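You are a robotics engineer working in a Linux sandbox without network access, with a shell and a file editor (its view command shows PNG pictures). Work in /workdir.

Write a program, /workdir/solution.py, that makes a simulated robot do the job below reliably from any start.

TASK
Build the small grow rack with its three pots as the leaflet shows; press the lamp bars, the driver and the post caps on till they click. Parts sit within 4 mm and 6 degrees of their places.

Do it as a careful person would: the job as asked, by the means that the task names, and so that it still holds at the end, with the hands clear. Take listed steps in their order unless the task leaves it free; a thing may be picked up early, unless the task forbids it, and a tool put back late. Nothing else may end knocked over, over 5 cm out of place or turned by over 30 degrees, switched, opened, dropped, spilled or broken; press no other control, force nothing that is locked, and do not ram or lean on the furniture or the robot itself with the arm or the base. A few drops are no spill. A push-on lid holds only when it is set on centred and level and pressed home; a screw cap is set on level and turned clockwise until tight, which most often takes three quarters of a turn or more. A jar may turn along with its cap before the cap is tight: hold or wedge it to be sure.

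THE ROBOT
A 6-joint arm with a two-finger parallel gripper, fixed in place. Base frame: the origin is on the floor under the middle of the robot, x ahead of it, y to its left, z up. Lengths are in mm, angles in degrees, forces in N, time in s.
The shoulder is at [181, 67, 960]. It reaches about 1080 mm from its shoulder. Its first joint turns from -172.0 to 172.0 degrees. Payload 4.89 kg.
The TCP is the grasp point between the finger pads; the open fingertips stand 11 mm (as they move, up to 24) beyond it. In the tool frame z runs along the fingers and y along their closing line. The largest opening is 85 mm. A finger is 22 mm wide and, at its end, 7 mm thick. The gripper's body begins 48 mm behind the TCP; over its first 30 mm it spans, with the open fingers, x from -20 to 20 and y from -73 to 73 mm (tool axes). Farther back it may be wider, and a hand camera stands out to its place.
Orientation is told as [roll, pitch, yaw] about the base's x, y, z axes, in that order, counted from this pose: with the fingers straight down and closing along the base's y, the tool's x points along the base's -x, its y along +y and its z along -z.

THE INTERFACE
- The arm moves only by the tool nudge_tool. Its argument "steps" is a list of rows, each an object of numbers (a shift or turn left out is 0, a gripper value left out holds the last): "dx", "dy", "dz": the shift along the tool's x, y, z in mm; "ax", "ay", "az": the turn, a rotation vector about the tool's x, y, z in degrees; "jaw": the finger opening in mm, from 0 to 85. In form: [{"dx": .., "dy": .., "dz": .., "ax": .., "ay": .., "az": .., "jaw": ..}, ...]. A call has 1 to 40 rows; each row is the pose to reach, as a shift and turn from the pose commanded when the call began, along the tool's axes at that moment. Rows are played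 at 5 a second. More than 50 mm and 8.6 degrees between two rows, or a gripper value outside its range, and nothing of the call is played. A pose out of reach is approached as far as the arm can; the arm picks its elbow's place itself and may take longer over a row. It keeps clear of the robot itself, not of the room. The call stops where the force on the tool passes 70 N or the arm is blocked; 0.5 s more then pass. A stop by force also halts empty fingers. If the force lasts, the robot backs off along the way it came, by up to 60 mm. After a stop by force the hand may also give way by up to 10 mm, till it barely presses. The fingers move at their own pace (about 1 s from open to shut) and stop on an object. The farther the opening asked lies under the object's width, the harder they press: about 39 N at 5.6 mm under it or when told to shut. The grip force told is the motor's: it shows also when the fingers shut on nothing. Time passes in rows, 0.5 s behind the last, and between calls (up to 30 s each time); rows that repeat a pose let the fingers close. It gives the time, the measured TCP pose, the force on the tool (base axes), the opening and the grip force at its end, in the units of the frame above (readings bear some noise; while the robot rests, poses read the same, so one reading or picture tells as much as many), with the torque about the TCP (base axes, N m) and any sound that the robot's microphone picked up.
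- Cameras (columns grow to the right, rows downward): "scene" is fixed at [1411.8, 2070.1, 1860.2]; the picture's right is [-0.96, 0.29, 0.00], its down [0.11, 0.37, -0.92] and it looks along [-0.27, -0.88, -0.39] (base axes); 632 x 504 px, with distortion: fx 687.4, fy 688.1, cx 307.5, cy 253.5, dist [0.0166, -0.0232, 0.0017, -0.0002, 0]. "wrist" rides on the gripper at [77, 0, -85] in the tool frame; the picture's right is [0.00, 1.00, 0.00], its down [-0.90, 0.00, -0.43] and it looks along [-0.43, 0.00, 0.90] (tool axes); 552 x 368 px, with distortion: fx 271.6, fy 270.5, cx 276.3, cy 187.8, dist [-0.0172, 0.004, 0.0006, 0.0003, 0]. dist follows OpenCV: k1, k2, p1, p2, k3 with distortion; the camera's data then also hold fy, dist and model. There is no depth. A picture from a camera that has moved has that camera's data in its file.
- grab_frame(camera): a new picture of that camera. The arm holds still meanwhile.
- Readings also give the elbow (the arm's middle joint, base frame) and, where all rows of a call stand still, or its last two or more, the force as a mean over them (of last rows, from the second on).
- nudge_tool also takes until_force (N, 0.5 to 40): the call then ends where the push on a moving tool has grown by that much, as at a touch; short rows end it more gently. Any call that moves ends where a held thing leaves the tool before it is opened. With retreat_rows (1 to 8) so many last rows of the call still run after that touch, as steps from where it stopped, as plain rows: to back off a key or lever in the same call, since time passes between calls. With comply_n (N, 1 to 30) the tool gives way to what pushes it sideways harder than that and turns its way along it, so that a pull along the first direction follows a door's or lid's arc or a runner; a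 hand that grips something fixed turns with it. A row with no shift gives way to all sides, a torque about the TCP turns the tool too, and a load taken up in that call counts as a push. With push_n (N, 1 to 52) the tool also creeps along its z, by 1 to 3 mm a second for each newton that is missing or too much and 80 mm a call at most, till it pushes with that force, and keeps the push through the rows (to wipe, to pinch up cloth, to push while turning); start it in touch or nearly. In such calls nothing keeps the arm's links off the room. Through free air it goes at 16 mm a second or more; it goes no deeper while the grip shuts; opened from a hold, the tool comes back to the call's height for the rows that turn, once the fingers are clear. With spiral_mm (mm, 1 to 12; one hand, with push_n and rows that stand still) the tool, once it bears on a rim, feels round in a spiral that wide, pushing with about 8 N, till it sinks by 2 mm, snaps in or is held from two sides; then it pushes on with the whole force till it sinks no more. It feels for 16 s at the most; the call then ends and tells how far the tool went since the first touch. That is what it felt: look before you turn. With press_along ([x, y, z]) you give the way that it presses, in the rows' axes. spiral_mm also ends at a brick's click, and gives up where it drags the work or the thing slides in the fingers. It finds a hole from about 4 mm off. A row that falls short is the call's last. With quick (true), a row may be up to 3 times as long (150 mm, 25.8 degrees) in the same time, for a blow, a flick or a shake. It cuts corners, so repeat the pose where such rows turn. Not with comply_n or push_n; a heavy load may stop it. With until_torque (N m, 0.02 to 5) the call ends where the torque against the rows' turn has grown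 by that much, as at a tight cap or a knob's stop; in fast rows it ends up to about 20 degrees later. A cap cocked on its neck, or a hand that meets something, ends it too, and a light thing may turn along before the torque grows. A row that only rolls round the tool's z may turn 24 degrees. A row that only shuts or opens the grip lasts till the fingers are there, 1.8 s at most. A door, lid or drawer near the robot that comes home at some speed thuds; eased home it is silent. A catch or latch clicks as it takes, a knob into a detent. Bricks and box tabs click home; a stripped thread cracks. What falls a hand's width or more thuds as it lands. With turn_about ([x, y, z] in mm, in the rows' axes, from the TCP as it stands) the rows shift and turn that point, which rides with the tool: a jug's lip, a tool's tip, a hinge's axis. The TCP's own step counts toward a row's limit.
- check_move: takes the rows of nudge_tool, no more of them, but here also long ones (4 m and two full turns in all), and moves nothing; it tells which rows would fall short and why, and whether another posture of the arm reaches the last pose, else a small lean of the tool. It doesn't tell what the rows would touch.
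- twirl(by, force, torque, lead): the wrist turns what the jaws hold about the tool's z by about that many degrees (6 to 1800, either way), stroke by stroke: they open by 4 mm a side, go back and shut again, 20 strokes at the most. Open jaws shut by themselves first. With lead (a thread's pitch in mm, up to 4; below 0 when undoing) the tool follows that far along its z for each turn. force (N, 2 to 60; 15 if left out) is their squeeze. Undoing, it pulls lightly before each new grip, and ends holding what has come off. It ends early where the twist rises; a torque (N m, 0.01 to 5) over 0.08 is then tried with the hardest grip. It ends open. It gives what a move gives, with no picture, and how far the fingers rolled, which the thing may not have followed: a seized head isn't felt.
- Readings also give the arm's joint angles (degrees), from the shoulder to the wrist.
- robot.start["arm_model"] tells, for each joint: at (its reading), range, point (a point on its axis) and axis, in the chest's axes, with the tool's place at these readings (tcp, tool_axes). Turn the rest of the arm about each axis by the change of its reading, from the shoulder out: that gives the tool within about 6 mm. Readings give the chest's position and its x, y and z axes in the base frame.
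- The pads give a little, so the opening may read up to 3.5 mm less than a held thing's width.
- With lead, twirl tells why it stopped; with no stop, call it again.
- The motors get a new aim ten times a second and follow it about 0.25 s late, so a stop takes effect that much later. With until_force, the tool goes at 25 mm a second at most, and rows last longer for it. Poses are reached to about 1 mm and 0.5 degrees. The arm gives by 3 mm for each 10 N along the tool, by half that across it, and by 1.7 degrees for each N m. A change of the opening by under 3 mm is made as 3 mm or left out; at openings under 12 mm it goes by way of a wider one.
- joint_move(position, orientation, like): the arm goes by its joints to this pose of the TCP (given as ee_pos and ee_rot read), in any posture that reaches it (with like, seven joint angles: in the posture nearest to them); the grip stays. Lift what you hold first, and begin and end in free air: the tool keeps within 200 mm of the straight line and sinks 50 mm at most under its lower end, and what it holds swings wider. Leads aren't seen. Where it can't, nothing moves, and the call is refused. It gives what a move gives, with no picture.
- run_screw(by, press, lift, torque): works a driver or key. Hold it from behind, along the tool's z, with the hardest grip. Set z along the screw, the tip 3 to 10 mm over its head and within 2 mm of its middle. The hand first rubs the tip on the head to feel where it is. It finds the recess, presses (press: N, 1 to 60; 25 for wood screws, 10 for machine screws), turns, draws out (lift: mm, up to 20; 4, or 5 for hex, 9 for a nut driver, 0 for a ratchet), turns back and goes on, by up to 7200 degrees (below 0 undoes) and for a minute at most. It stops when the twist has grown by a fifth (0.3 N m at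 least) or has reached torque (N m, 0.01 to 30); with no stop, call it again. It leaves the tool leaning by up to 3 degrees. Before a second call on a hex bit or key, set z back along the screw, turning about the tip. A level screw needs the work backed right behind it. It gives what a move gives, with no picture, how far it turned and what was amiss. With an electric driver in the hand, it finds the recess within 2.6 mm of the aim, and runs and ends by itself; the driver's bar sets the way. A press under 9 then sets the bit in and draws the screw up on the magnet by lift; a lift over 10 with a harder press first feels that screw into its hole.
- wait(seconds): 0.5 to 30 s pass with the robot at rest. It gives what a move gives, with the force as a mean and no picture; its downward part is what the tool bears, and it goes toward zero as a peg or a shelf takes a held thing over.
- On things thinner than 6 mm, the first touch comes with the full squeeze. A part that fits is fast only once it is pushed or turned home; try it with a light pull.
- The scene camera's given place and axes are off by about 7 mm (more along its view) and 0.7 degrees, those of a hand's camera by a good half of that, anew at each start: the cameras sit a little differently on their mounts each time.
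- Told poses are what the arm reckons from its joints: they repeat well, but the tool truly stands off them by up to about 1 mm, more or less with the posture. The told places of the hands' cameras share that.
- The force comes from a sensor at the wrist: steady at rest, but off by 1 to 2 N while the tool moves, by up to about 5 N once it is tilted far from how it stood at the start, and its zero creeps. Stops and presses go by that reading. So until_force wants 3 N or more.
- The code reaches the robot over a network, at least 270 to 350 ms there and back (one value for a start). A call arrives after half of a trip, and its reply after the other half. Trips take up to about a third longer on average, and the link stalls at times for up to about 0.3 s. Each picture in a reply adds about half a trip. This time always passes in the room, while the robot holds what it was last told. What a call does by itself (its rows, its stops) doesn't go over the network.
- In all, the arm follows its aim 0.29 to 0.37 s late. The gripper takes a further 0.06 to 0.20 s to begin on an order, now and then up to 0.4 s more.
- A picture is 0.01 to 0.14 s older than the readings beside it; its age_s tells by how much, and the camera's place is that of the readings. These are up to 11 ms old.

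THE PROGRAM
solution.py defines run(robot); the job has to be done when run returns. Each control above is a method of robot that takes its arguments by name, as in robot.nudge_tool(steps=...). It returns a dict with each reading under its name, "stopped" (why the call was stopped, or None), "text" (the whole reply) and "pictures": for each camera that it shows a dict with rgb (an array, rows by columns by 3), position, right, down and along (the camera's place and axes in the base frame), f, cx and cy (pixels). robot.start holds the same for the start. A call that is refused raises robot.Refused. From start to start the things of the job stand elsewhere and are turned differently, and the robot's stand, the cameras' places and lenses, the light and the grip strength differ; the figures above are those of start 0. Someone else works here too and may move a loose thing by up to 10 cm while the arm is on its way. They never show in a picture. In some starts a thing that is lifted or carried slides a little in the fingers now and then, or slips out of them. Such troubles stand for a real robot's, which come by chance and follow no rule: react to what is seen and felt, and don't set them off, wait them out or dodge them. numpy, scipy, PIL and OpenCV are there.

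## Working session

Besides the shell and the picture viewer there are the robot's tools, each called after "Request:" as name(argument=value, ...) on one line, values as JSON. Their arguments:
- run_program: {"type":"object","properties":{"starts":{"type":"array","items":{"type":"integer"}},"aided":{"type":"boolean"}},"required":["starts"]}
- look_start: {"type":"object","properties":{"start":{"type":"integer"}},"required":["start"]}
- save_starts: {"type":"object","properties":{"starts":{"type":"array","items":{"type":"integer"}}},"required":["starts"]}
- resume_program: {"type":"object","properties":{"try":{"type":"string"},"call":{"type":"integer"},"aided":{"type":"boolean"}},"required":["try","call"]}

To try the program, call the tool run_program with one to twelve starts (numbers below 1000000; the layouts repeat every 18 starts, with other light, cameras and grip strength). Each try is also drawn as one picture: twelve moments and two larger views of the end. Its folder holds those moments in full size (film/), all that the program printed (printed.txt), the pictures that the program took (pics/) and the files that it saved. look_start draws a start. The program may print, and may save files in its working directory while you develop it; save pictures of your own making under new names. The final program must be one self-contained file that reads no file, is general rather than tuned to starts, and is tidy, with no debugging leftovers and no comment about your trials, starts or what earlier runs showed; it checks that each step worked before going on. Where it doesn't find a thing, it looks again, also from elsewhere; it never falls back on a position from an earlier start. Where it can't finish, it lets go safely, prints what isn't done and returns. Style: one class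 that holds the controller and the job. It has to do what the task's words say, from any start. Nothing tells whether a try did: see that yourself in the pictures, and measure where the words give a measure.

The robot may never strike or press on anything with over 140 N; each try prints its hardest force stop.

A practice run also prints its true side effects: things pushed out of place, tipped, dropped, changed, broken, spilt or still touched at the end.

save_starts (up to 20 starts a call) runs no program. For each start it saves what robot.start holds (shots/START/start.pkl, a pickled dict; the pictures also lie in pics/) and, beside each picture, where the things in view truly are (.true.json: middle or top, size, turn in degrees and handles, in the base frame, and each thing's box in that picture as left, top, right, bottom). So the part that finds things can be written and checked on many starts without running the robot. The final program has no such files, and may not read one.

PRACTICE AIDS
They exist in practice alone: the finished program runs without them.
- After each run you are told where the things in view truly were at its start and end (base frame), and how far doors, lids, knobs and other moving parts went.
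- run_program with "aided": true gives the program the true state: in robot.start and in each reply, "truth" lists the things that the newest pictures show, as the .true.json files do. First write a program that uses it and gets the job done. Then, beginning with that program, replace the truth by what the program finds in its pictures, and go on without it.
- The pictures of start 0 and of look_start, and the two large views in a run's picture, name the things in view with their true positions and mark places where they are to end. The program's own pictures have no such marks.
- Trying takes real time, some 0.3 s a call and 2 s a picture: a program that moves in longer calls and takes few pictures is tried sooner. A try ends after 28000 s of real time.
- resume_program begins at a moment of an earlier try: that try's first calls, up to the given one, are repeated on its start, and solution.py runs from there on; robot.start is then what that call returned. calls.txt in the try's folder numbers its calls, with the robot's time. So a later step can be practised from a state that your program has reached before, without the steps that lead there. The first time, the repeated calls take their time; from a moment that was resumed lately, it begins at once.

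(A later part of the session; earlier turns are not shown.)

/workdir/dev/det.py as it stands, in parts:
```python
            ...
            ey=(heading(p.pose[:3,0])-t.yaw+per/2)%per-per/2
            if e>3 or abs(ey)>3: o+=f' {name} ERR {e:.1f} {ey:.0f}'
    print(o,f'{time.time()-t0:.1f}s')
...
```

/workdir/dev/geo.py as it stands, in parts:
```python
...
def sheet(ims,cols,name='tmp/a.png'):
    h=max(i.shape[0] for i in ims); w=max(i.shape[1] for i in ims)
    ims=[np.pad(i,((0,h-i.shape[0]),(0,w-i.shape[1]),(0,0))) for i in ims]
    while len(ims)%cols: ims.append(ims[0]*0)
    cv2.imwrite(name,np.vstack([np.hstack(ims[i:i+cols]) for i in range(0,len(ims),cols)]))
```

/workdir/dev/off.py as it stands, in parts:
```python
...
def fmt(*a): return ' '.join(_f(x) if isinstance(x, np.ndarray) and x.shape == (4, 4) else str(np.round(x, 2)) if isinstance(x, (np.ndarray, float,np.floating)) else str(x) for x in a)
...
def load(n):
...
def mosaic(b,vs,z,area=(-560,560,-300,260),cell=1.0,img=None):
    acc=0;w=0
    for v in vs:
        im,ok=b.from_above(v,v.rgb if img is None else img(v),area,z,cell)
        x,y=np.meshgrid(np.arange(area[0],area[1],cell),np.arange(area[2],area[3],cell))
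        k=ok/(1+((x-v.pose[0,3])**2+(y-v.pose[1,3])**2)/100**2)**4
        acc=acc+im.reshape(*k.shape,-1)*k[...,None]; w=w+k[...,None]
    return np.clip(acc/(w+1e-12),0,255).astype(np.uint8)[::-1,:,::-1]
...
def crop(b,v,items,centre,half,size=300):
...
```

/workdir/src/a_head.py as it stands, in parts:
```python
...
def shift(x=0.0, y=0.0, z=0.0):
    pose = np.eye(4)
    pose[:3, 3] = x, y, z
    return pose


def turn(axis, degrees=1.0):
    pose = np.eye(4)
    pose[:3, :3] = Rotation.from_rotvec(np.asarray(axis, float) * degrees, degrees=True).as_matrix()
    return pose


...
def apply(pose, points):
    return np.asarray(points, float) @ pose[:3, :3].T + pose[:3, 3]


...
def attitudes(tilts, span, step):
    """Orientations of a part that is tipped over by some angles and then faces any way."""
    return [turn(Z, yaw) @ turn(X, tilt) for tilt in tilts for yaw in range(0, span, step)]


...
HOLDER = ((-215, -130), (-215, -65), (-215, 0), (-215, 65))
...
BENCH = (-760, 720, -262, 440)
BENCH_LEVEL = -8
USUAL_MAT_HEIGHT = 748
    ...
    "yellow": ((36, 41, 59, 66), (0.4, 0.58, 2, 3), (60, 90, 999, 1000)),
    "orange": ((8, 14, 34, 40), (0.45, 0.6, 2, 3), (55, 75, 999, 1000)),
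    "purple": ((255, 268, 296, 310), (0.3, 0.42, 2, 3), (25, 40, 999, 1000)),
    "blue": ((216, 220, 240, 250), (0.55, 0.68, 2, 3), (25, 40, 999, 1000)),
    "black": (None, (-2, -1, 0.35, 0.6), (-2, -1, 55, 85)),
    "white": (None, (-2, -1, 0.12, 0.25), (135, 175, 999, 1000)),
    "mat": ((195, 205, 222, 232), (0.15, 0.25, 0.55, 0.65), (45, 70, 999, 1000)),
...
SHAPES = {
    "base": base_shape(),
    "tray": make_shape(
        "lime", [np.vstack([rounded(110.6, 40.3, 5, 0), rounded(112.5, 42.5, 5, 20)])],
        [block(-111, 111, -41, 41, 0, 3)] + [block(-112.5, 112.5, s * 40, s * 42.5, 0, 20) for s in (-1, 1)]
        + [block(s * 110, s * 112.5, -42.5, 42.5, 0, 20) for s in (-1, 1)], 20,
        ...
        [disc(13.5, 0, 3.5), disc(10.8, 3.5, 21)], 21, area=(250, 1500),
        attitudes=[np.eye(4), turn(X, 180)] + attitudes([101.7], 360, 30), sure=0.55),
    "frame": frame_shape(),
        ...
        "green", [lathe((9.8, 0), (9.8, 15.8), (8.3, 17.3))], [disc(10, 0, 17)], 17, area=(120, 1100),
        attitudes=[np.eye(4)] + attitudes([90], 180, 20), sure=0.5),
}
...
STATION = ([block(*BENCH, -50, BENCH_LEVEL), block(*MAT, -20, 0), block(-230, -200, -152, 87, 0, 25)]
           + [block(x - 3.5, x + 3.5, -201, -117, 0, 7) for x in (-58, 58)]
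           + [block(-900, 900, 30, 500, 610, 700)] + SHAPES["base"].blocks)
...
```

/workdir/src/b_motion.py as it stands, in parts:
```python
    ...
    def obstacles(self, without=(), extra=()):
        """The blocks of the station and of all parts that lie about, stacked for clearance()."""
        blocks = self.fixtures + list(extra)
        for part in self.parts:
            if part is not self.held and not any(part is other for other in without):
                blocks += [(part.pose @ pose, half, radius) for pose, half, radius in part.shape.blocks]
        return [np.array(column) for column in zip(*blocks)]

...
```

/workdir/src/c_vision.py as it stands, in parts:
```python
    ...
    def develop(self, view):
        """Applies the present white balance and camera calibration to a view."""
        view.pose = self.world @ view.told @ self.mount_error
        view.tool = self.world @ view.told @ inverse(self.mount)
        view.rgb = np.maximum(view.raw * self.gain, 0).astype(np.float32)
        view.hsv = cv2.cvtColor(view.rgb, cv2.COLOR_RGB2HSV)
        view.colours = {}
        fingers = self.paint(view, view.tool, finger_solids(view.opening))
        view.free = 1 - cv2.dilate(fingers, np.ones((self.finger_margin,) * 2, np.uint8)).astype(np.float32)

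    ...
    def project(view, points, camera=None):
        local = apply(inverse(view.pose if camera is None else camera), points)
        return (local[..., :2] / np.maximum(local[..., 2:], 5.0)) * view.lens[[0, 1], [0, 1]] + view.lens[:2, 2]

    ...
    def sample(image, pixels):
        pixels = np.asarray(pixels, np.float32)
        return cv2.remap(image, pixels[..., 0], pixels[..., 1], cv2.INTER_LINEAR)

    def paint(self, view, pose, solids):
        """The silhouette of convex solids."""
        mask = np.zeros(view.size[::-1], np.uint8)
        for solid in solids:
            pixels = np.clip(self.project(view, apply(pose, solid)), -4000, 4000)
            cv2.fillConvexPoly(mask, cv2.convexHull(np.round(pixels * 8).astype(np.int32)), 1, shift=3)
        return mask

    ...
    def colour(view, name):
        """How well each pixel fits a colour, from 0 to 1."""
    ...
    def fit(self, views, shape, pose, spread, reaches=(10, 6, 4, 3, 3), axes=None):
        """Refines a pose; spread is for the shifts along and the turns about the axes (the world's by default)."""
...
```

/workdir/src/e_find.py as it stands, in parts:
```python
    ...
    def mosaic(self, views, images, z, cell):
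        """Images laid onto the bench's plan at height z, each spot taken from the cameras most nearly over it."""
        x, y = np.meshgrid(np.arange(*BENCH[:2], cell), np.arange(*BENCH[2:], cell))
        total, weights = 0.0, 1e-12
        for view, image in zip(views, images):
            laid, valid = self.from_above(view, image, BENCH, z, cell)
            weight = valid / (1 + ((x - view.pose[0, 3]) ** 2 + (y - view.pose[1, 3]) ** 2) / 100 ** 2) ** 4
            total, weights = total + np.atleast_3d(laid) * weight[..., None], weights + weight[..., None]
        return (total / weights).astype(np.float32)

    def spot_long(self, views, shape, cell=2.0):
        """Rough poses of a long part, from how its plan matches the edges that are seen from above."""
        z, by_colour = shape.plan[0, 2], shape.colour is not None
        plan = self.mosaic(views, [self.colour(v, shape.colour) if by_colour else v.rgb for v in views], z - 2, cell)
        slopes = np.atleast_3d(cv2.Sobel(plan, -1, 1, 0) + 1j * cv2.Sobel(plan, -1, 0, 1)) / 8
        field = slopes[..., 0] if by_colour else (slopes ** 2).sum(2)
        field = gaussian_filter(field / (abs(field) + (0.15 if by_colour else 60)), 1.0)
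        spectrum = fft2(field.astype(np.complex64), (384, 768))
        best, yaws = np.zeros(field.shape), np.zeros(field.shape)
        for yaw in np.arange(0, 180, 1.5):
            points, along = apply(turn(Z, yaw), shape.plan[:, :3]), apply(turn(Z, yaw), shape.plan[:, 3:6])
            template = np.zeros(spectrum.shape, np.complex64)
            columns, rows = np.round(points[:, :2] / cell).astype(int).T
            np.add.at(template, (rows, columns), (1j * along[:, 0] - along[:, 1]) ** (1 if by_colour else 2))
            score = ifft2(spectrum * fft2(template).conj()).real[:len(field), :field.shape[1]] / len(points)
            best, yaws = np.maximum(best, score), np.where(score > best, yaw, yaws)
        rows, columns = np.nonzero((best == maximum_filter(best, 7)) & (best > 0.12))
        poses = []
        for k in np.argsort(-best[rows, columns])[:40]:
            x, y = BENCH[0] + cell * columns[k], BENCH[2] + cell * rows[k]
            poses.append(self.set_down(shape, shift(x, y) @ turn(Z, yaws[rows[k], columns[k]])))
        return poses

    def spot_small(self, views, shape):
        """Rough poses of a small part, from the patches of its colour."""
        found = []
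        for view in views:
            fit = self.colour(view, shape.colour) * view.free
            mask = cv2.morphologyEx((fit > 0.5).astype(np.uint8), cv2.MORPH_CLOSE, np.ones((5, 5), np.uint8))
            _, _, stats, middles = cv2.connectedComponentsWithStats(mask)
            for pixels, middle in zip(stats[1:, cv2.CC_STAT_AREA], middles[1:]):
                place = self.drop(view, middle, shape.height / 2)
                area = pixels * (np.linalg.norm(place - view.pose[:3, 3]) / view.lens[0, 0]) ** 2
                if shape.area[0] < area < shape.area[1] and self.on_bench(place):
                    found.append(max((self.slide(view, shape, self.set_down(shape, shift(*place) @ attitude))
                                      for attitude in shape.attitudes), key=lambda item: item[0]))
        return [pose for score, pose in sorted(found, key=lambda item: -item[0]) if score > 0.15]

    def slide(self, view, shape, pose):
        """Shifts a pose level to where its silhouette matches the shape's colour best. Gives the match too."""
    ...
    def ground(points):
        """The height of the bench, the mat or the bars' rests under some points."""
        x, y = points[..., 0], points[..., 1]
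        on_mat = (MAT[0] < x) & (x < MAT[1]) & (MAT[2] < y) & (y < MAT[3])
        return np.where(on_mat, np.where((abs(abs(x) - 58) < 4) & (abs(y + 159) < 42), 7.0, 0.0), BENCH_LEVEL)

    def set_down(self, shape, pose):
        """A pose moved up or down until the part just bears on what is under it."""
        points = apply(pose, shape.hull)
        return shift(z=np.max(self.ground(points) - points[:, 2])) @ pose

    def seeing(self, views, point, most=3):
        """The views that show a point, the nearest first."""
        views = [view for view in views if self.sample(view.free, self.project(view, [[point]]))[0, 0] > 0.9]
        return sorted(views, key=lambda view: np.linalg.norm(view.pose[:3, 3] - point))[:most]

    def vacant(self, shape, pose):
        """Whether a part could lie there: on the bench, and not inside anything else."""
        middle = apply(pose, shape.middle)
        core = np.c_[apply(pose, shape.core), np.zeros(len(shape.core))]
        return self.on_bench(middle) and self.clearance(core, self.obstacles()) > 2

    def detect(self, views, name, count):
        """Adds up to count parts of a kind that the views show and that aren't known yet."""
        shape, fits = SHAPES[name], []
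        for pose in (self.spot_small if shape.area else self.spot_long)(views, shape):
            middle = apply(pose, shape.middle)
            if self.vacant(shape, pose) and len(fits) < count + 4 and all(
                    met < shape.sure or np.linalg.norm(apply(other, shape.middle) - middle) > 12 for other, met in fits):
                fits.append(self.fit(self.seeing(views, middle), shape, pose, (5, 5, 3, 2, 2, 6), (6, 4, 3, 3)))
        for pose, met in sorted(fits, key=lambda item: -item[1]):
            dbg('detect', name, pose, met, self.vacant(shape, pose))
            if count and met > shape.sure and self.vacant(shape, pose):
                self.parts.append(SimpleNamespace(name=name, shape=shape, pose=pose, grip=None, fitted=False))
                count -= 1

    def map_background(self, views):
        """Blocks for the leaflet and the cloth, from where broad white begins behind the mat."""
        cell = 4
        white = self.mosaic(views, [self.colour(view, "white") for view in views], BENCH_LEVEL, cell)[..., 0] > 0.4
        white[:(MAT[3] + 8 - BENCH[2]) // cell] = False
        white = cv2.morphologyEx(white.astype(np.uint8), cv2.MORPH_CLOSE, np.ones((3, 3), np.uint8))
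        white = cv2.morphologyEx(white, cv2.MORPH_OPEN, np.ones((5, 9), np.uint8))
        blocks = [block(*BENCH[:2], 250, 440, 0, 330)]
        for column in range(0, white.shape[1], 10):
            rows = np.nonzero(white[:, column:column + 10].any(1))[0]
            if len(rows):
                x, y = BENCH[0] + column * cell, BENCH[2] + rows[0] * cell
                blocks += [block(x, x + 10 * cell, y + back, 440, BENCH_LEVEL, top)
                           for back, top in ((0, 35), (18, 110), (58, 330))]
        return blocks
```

View /workdir/tmp/a.png

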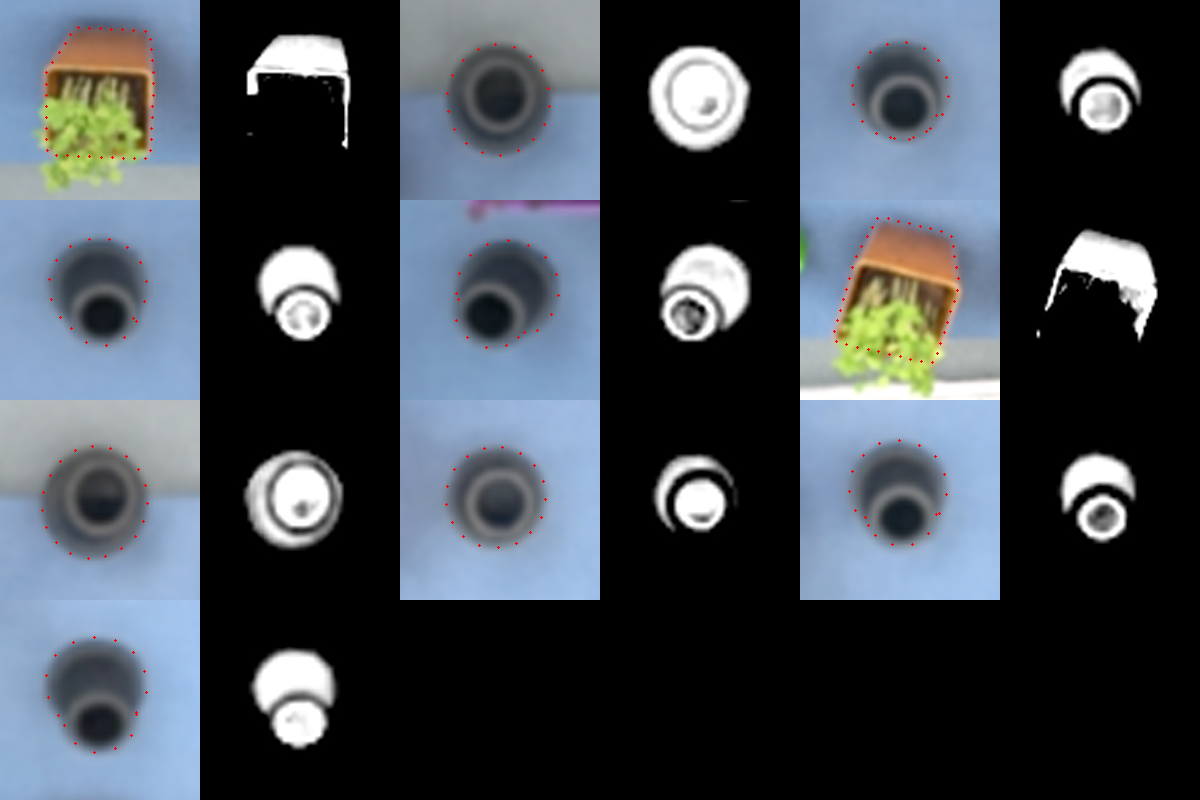

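```bash
cd /workdir && cat > tmp/t.py <<'E'
exec(open('dev/off.py').read())
for n in range(18):
    b,vs,tr=load(n); sv=vs[4:9]; ins=[];outs=[];sat=[]
    for t in [t for t in tr if t.name=='collar' and not t.tilt]:
        sh=SHAPES[t.name]; P=shift(*t.c[:2],t.z[0]); 
        for v in b.seeing(sv,t.c,2):
            m=b.paint(v,P,sh.solids); k=np.ones((3,3),np.uint8)
            i=cv2.erode(m,k)>0; o=(cv2.dilate(m,k,iterations=4)-cv2.dilate(m,k,iterations=2))>0
            ins.append(np.percentile(v.hsv[...,2][i],85)); outs.append(np.percentile(v.hsv[...,2][o],20)); sat.append(np.percentile(v.hsv[...,1][i],85))
    mats=[np.median(v.hsv[...,2][b.colour(v,'mat')>.5]) for v in sv]
    ben=[b.sample(v.hsv,b.project(v,[[(x,-243,-8) for x in range(-100,101,10)]+v.pose[:3,3]*[1,0,0]]))[0] for v in sv[1:]]
    print(n,'in',np.round([min(ins),max(ins)]),'out',np.round([min(outs),max(outs)]),'sat',round(max(sat),2),'mat',np.round(mats),'gain',(b.gain*255).round(),'bench',np.round([np.median(x[:,2]) for x in ben]))
E
python3 tmp/t.py
```

```text
0 in [ 66. 191.] out [116. 172.] sat 0.62 mat [174. 177. 170. 173. 189.] gain [223. 207. 206.] bench [149. 147. 136. 167.]
1 in [55. 77.] out [ 38. 158.] sat 0.43 mat [155. 156. 167. 159. 160.] gain [268. 270. 272.] bench [136. 246. 139. 146.]
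2 in [64. 92.] out [145. 179.] sat 0.45 mat [169. 182. 183. 182. 189.] gain [285. 288. 288.] bench [160. 122. 160. 168.]
3 in [61. 78.] out [134. 152.] sat 0.47 mat [184. 158. 169. 156. 163.] gain [295. 293. 297.] bench [138. 148. 132. 145.]
4 in [61. 95.] out [121. 180.] sat 0.28 mat [162. 153. 168. 176. 169.] gain [233. 261. 278.] bench [141. 161. 165. 165.]
5 in [57. 80.] out [133. 150.] sat 0.41 mat [156. 164. 153. 151. 172.] gain [289. 295. 305.] bench [143.  95. 124. 152.]
6 in [49. 66.] out [100. 148.] sat 0.45 mat [152. 158. 160. 144. 147.] gain [279. 285. 294.] bench [142. 240. 122. 126.]
7 in [58. 91.] out [146. 170.] sat 0.41 mat [175. 160. 164. 169. 179.] gain [230. 235. 236.] bench [144. 143. 152. 160.]
8 in [63. 90.] out [154. 166.] sat 0.32 mat [172. 170. 167. 170. 179.] gain [243. 257. 267.] bench [161. 154. 145. 158.]
9 in [56. 98.] out [109. 191.] sat 0.36 mat [192. 173. 169. 198. 196.] gain [280. 269. 272.] bench [162. 155. 170. 183.]
10 in [59. 89.] out [127. 165.] sat 0.35 mat [149. 160. 156. 169. 162.] gain [209. 218. 228.] bench [162. 162. 165. 166.]
11 in [58. 89.] out [109. 171.] sat 0.35 mat [166. 160. 170. 171. 170.] gain [235. 241. 254.] bench [131. 232. 144. 149.]
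12 in [56. 93.] out [ 45. 173.] sat 0.38 mat [164. 167. 160. 168. 169.] gain [272. 283. 296.] bench [154. 146. 153. 156.]
13 in [50. 97.] out [135. 172.] sat 0.39 mat [149. 160. 145. 168. 151.] gain [280. 290. 297.] bench [146. 135. 150. 143.]
14 in [53. 85.] out [ 99. 162.] sat 0.4 mat [146. 153. 171. 160. 146.] gain [284. 292. 294.] bench [130. 144. 128. 121.]
15 in [70. 95.] out [162. 173.] sat 0.37 mat [172. 159. 172. 175. 182.] gain [265. 272. 287.] bench [144. 156. 140. 165.]
16 in [65. 87.] out [147. 175.] sat 0.37 mat [159. 169. 171. 170. 184.] gain [281. 287. 298.] bench [149. 155. 148. 164.]
17 in [62. 91.] out [ 80. 174.] sat 0.36 mat [148. 173. 167. 166. 161.] gain [262. 263. 273.] bench [155. 229. 146. 145.]
```

```bash
cd /workdir && python3 - <<'E'
s=open('/workdir/src/a_head.py').read()
s=s.replace('"black": (None, (-2, -1, 0.35, 0.6), (-2, -1, 55, 85))','"black": (None, (-2, -1, 0.55, 0.75), (-2, -1, 85, 125))')
s=s.replace('(135, 175, 999, 1000)','(135, 215, 999, 1000)')
s=s.replace('''    """Orientations of a part that is tipped over by some angles and then faces any way."""
    return [turn(Z, yaw) @ turn(X, tilt) for tilt in tilts for yaw in range(0, span, step)]''','''    """For each angle that a part may be tipped over by, its orientations as it faces any way."""
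    return [[turn(Z, yaw) @ turn(X, tilt) for yaw in range(0, span, step)] for tilt in tilts]''')
s=s.replace('[np.eye(4), turn(X, 180)] + attitudes([101.7], 360, 30)','attitudes([0, 180], 1, 1) + attitudes([101.7], 360, 30)')
s=s.replace('[np.eye(4)] + attitudes([90], 180, 20)','attitudes([0], 1, 1) + attitudes([90], 180, 20)')
open('/workdir/src/a_head.py','w').write(s)
s=open('/workdir/src/e_find.py').read()
s=s.replace('''                    found.append(max((self.slide(view, shape, self.set_down(shape, shift(*place) @ attitude))
                                      for attitude in shape.attitudes), key=lambda item: item[0]))
''','''                    found += [max((self.slide(view, shape, self.set_down(shape, shift(*place) @ attitude))
                                   for attitude in group), key=lambda item: item[0]) for group in shape.attitudes]
''')
old=s[s.index('        shape, fits = SHAPES[name], []'):s.index('        for pose, met in sorted(fits')]
new='''        shape, fits = SHAPES[name], []
        for pose in (self.spot_small if shape.area else self.spot_long)(views, shape):
            known = any(np.linalg.norm(other[:3, 3] - pose[:3, 3]) < 2 for other, _ in fits)
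            if len(fits) < 8 * count and not known and self.vacant(shape, pose):
                fits.append(self.fit(self.seeing(views, apply(pose, shape.middle)), shape, pose,
                                     (6, 6, 3, 2, 2, 6), (7, 4, 3, 3)))
'''
s=s.replace(old,new)
s=s.replace("[..., 0] > 0.4","[..., 0] > 0.6")
open('/workdir/src/e_find.py','w').write(s)
E
sed -i 's/if e>3 or/if e>4 or/' dev/det.py; python3 dev/det.py "range(18)"
```

```text
0: kale pot MISSING1 cap(-126,128,lying) cap(-137,-106) cap(155,-125) cap(155,-185) 3.4s
1: bar ERR 16.4 0 cap(166,-202) cap(-155,-185) cap(210,-130) cap(-180,-144) 3.3s
2: kale pot ERR 50.1 2 bar MISSING1 cap(-95,-165) cap(129,-200) cap(211,-221) cap(-144,-110) 3.4s
3: cap(-145,-249) cap(137,-123) cap(-155,-125) cap(196,-222) 3.3s
4: kale pot ERR 6.5 1 cap(-161,-246) cap(-139,-143) cap(155,-185) cap(142,-145) 3.5s
5: kale pot ERR 12.2 -2 bar ERR 5.3 1 cap(155,-185) cap(-30,-184) cap(155,-126) cap(-182,-130) 3.6s
6: kale pot MISSING1 collar MISSING2 cap(160,105) cap(-122,-169) cap(163,-140) cap(-155,-125) 3.3s
7: kale pot ERR 9.9 2 cap(155,-185) cap(24,-240,lying) cap(308,-215) cap(-155,-125) 3.3s
8: kale pot MISSING1 cap MISSING1 cap(157,109) cap(164,-152) cap(-155,-125) 3.5s
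9: cap(155,-125) cap(-156,-144) cap(-242,-248) cap(340,-201) 3.5s
10: kale pot ERR 7.8 0 cap(155,-185) cap(155,-125) cap(-175,-72) cap(-134,-236,lying) 3.3s
11: kale pot ERR 10.1 -0 cap(155,-185) cap(300,-220) cap(-179,1) cap(-170,-99) 4.0s
12: kale pot ERR 15.2 -7 cap(150,-108) cap(138,-215) cap(1,-242) cap(-143,-109) 3.8s
13: kale pot ERR 5.4 3 cap(-191,-214) cap(155,-152) cap(254,-222) cap(-176,-40) 3.5s
14: kale pot MISSING1 cap(127,-219) cap(223,-233,lying) cap(-49,151,lying) cap(-155,-126) 3.5s
15: kale pot ERR 5.7 4 cap(-124,-243,lying) cap(166,-104) cap(340,-201) cap(-148,-110) 3.7s
16: cap(155,-125) cap(155,-185) cap(-242,-201) cap(-145,-144) 3.4s
17: kale pot MISSING1 cap(-100,-223) cap(155,-185) cap(155,-125) cap(-176,-141) 3.5s
```

```bash
cd /workdir && cat > tmp/t.py <<'E'
exec(open('dev/off.py').read())
ims=[]
for n,name in ((12,'kale pot'),(6,'kale pot'),(1,'bar'),(2,'bar'),(6,'collar'),(8,'cap')):
    b,vs,tr=load(n); sv=vs[4:9]; sh=SHAPES[name]
    b.fixtures=STATION+b.map_background(sv)
    if name=='cap':
        ims.append(mosaic(b,sv,5,(-300,300,-270,230),2.0)); continue
    t=[t for t in tr if t.name==name]; print(n,[fmt(x.c,x.yaw,x.tilt) for x in t])
    ps=(b.spot_small if sh.area else b.spot_long)(sv,sh)
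    for p in ps[:8]:
        P2,met=b.fit(b.seeing(sv,apply(p,sh.middle)),sh,p,(6,6,3,2,2,6),(7,4,3,3))
        print('  ',fmt(p,P2,met,b.vacant(sh,p)))
    t=min(t,key=lambda t:t.c[1]); v=b.seeing(sv,t.c)[0]
    r=60 if name!='bar' else 140
    ims.append(crop(b,v,[(sh,p) for p in ps[:1]],t.c,r,300))
    v.rgb=np.dstack([b.colour(v,sh.colour)*255]*3); ims.append(crop(b,v,[],t.c,r,300))
geo.sheet(ims,4)
E
python3 tmp/t.py
```

```text
12 ['[288.84  75.59  32.14] -137.0 0']
   [291.0 90.7 0.0|0.0 0.0 40.0] [287.5 90.8 1.7|0.3 0.0 36.1] 0.23 True
   [282.9 87.6 0.0|0.0 0.0 50.0] [287.5 88.0 3.5|-0.3 -0.1 46.0] 0.23 True
6 ['[329.12  39.45  31.86] -16.0 0']
   [340.5 44.5 0.0|0.0 0.0 10.0] [331.6 38.5 -1.6|0.4 1.2 9.0] 0.16 True
   [331.1 48.3 0.0|0.0 0.0 80.0] [327.9 50.0 0.7|-0.0 -0.1 80.7] 0.17 True
   [322.8 53.5 0.0|0.0 0.0 70.0] [321.7 52.5 -0.1|0.2 -0.0 70.5] 0.14 True
1 ['[  13.15 -139.8    15.38] 177.0 0', '[ -97.88 -246.56    0.38] -176.0 0']
   [12.0 -138.0 0.0|0.0 0.0 177.0] [13.4 -138.3 5.1|-2.2 -1.0 177.4] 0.95 False
   [-98.0 -246.0 -8.0|0.0 0.0 3.0] [-98.3 -248.6 -9.3|-7.7 -0.2 3.9] 1.0 True
   [36.0 -140.0 7.0|0.0 0.0 177.0] [29.5 -139.3 6.6|-2.5 -0.0 177.2] 0.85 True
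   [-78.0 -244.0 -8.0|0.0 0.0 3.0] [-80.0 -247.3 -9.6|-7.4 -0.5 3.9] 0.82 True
   [302.0 184.0 -8.0|0.0 0.0 178.5] [302.3 191.1 -5.8|-0.1 0.1 179.0] 0.29 True
   [272.0 184.0 -8.0|0.0 0.0 0.0] [272.4 191.7 -5.9|0.1 0.3 -0.5] 0.3 True
   [316.0 184.0 -8.0|0.0 0.0 178.5] [316.1 191.0 -5.8|-0.1 0.1 178.9] 0.27 True
   [102.0 186.0 -8.0|0.0 0.0 0.0] [102.1 194.3 -5.5|0.1 0.1 0.1] 0.11 True
2 ['[   1.27 -129.81   15.13] 0.0 0', '[ -32.67 -255.67    2.13] -175.0 90']
   [0.0 -130.0 0.0|0.0 0.0 0.0] [-0.3 -129.5 5.1|1.7 -0.7 -0.2] 0.96 True
   [310.0 132.0 -8.0|0.0 0.0 0.0] [310.0 138.2 -6.4|0.0 0.1 -0.1] 0.32 True
   [282.0 132.0 -8.0|0.0 0.0 0.0] [280.4 138.5 -6.3|0.0 -0.0 -0.4] 0.31 True
   [298.0 132.0 -8.0|0.0 0.0 0.0] [296.6 138.3 -6.3|0.0 0.0 -0.3] 0.33 True
   [110.0 132.0 -8.0|0.0 0.0 0.0] [110.2 133.6 -7.3|0.1 -0.4 1.8] 0.09 True
   [226.0 132.0 -8.0|0.0 0.0 0.0] [226.5 134.6 -7.2|0.0 -0.4 2.4] 0.13 True
   [160.0 132.0 -8.0|0.0 0.0 0.0] [159.5 131.9 -7.7|0.1 0.5 -2.9] 0.08 True
   [210.0 132.0 -8.0|0.0 0.0 0.0] [210.2 134.2 -7.3|-0.0 -0.4 2.9] 0.12 True
6 ['[ 180.35 -200.79    9.86] 108.0 0', '[ 344.38 -212.29    9.86] -17.0 0', '[293.69 -22.73   9.86] 164.0 0', '[334.64 -82.17   9.86] 0.0 0']
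   [181.9 -201.0 0.0|0.0 0.0 0.0] [180.4 -200.2 -1.4|0.4 -0.3 0.3] 0.91 True
   [282.2 -28.8 14.8|101.7 0.0 120.0] [283.7 -27.4 13.2|101.7 -0.1 119.8] 0.68 True
   [180.3 -200.5 0.0|0.0 0.0 0.0] [180.4 -200.2 -1.4|0.4 -0.3 0.3] 0.91 True
   [293.3 -22.6 0.0|0.0 0.0 0.0] [293.7 -21.8 -1.1|0.5 -0.1 -1.0] 0.89 True
   [179.6 -200.2 0.0|0.0 0.0 0.0] [180.4 -200.2 -1.5|0.3 -0.2 -0.1] 0.91 True
   [182.7 -200.5 21.0|180.0 0.0 0.0] [180.6 -200.4 10.3|179.7 0.8 0.3] 0.68 True
   [335.3 -82.7 0.0|0.0 0.0 0.0] [334.4 -81.0 -0.4|0.4 0.0 0.0] 0.47 True
   [293.6 -22.7 0.0|0.0 0.0 0.0] [293.7 -21.8 -1.0|0.5 -0.1 -1.0] 0.9 True
```

View /workdir/tmp/a.png

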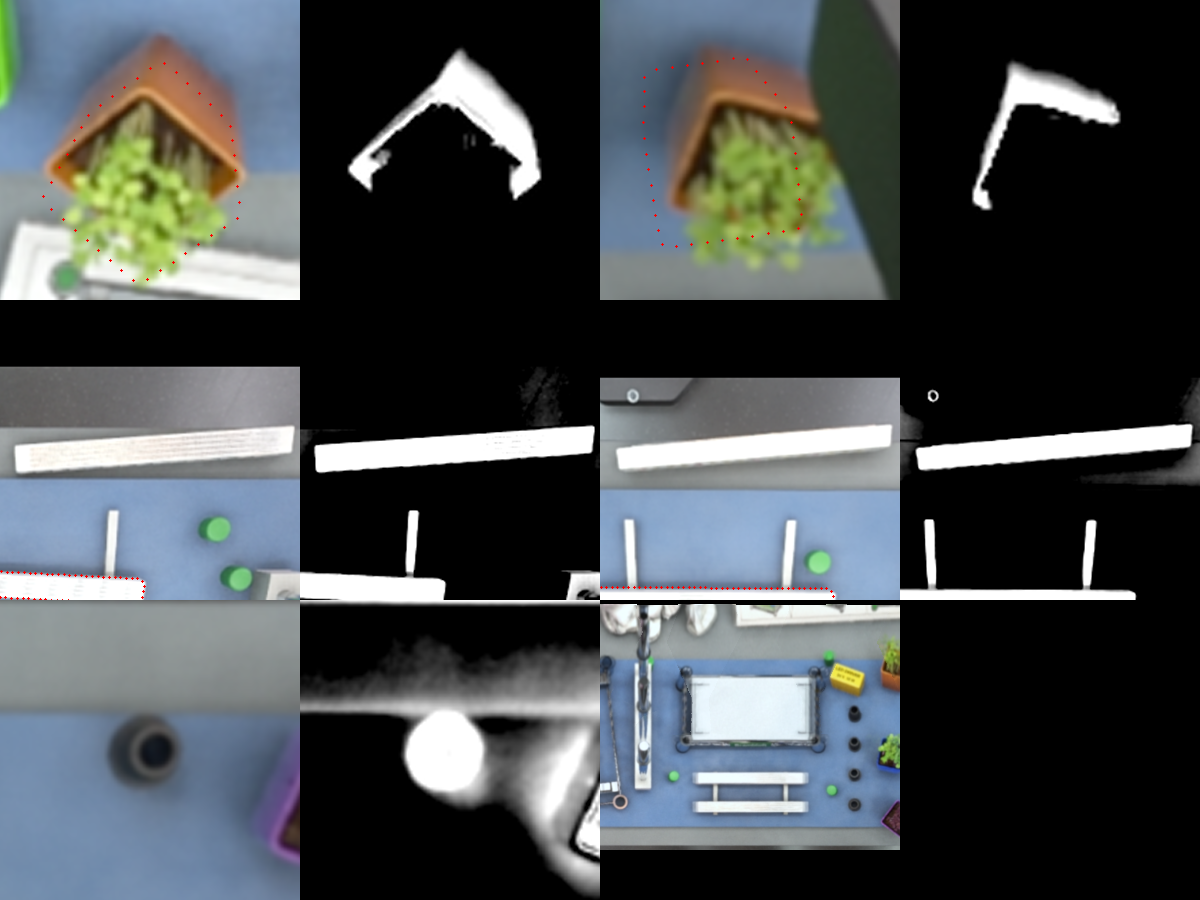

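```bash
cd /workdir && python3 - <<'E'
s=open('/workdir/src/a_head.py').read()
s=s.replace('(-2, -1, 85, 125))','(-2, -1, 55, 135))')
s=s.replace('"orange": ((8, 14, 34, 40), (0.45, 0.6, 2, 3), (55, 75, 999, 1000))','"orange": ((-15, -3, 34, 40), (0.15, 0.35, 2, 3), (45, 70, 999, 1000))')
s=s.replace('BENCH_LEVEL = -8','PLAN = (-760, 720, -310, 330)\nBENCH_LEVEL = -8')
open('/workdir/src/a_head.py','w').write(s)
s=open('/workdir/src/c_vision.py').read()
s=s.replace("        view.colours = {}\n","        view.hsv[..., 0] = (view.hsv[..., 0] + 20) % 360 - 20\n        view.colours = {}\n")
open('/workdir/src/c_vision.py','w').write(s)
s=open('/workdir/src/e_find.py').read()
s=s.replace("np.arange(*BENCH[:2], cell), np.arange(*BENCH[2:], cell)","np.arange(*PLAN[:2], cell), np.arange(*PLAN[2:], cell)").replace("image, BENCH, z","image, PLAN, z")
s=s.replace("BENCH[0] + c","PLAN[0] + c").replace("BENCH[2] + cell","PLAN[2] + cell").replace("BENCH[2] + rows","PLAN[2] + rows").replace("8 - BENCH[2]","8 - PLAN[2]")
s=s.replace("(abs(abs(x) - 58) < 4)","(abs(abs(x) - 58) < 6)").replace("self.obstacles()) > 2","self.obstacles()) > 0")
open('/workdir/src/e_find.py','w').write(s)
E
python3 dev/det.py "range(18)"
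```

```text
0: cap(-126,128,lying) cap(-137,-106) cap(155,-125) cap(155,-185) 3.1s
1: cap(166,-202) cap(-155,-185) cap(210,-130) cap(-180,-144) 3.2s
2: bar ERR 4.9 -0 cap(-95,-165) cap(129,-200) cap(211,-221) cap(-144,-110) 3.2s
3: cap(-145,-249) cap(137,-123) cap(-155,-125) cap(196,-222) 3.3s
4: kale pot ERR 5.3 1 cap(-161,-246) cap(-139,-143) cap(155,-185) cap(142,-145) 3.5s
5: bar ERR 5.3 1 cap(155,-185) cap(-30,-184) cap(155,-126) cap(-182,-130) 3.3s
6: collar ERR 486.0 0 cap(160,105) cap(-122,-169) cap(163,-140) cap(-155,-125) 3.5s
7: cap(155,-185) cap(24,-240,lying) cap(308,-215) cap(-155,-125) 3.3s
8: cap MISSING1 cap(157,109) cap(164,-152) cap(-155,-125) 3.3s
9: cap(155,-125) cap(-156,-144) cap(-242,-248) cap(340,-201) 3.3s
10: cap(155,-185) cap(155,-125) cap(-175,-72) cap(-134,-236,lying) 3.3s
11: kale pot ERR 1.9 6 cap(155,-185) cap(300,-220) cap(-179,1) cap(-170,-99) 3.4s
12: kale pot ERR 1.3 -3 cap(150,-108) cap(138,-215) cap(1,-242) cap(-143,-109) 3.5s
13: cap(-191,-214) cap(155,-152) cap(254,-222) cap(-176,-40) 3.6s
14: kale pot ERR 10.1 1 cap(127,-219) cap(223,-233,lying) cap(-49,151,lying) cap(-155,-126) 3.5s
15: kale pot ERR 2.5 6 cap(-124,-243,lying) cap(166,-104) cap(340,-201) cap(-148,-110) 3.5s
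16: cap(155,-125) cap(155,-185) cap(-242,-201) cap(-145,-144) 3.2s
17: cap(-100,-223) cap(155,-185) cap(155,-125) cap(-176,-141) 3.4s
```

```bash
cd /workdir && ls runs/009_start6/pics | head -8; cat runs/009_start6/pics/002_wrist.json | head -c 600; echo; head -5 runs/009_start6/calls.txt; cat > tmp/t.py <<'E'
exec(open('dev/off.py').read())
ims=[]
for n in (0,5,13):
    b,vs,tr=load(n)
    for v in (vs[5],vs[9],vs[10],vs[11]):
        for x,y in HOLDER[2:3]:
            ims.append(crop(b,v,[],(x,y,150),45,200))
        ims.append(crop(b,v,[],(-135,-62,28),30,200))
geo.sheet(ims,8)
E
python3 tmp/t.py
```

```text
000_scene.json
000_scene.png
000_wrist.json
000_wrist.png
002_wrist.json
002_wrist.png
005_wrist.json
005_wrist.png
{"position": [139.3, -350.7, 1093.4], "right": [0.9276, 0.3736, 0.0022], "down": [0.2545, -0.6359, 0.7286], "along": [0.2737, -0.6753, -0.685], "f": 271.6, "cx": 276.3, "cy": 187.8, "fy": 270.5, "dist": [-0.0172, 0.004, 0.0006, 0.0003, 0], "model": "radial", "age_s": 0.085}
1 3.4 s nudge_tool
2 3.7 s grab_frame
3 5.8 s nudge_tool
4 6.1 s grab_frame
5 8.2 s nudge_tool
```

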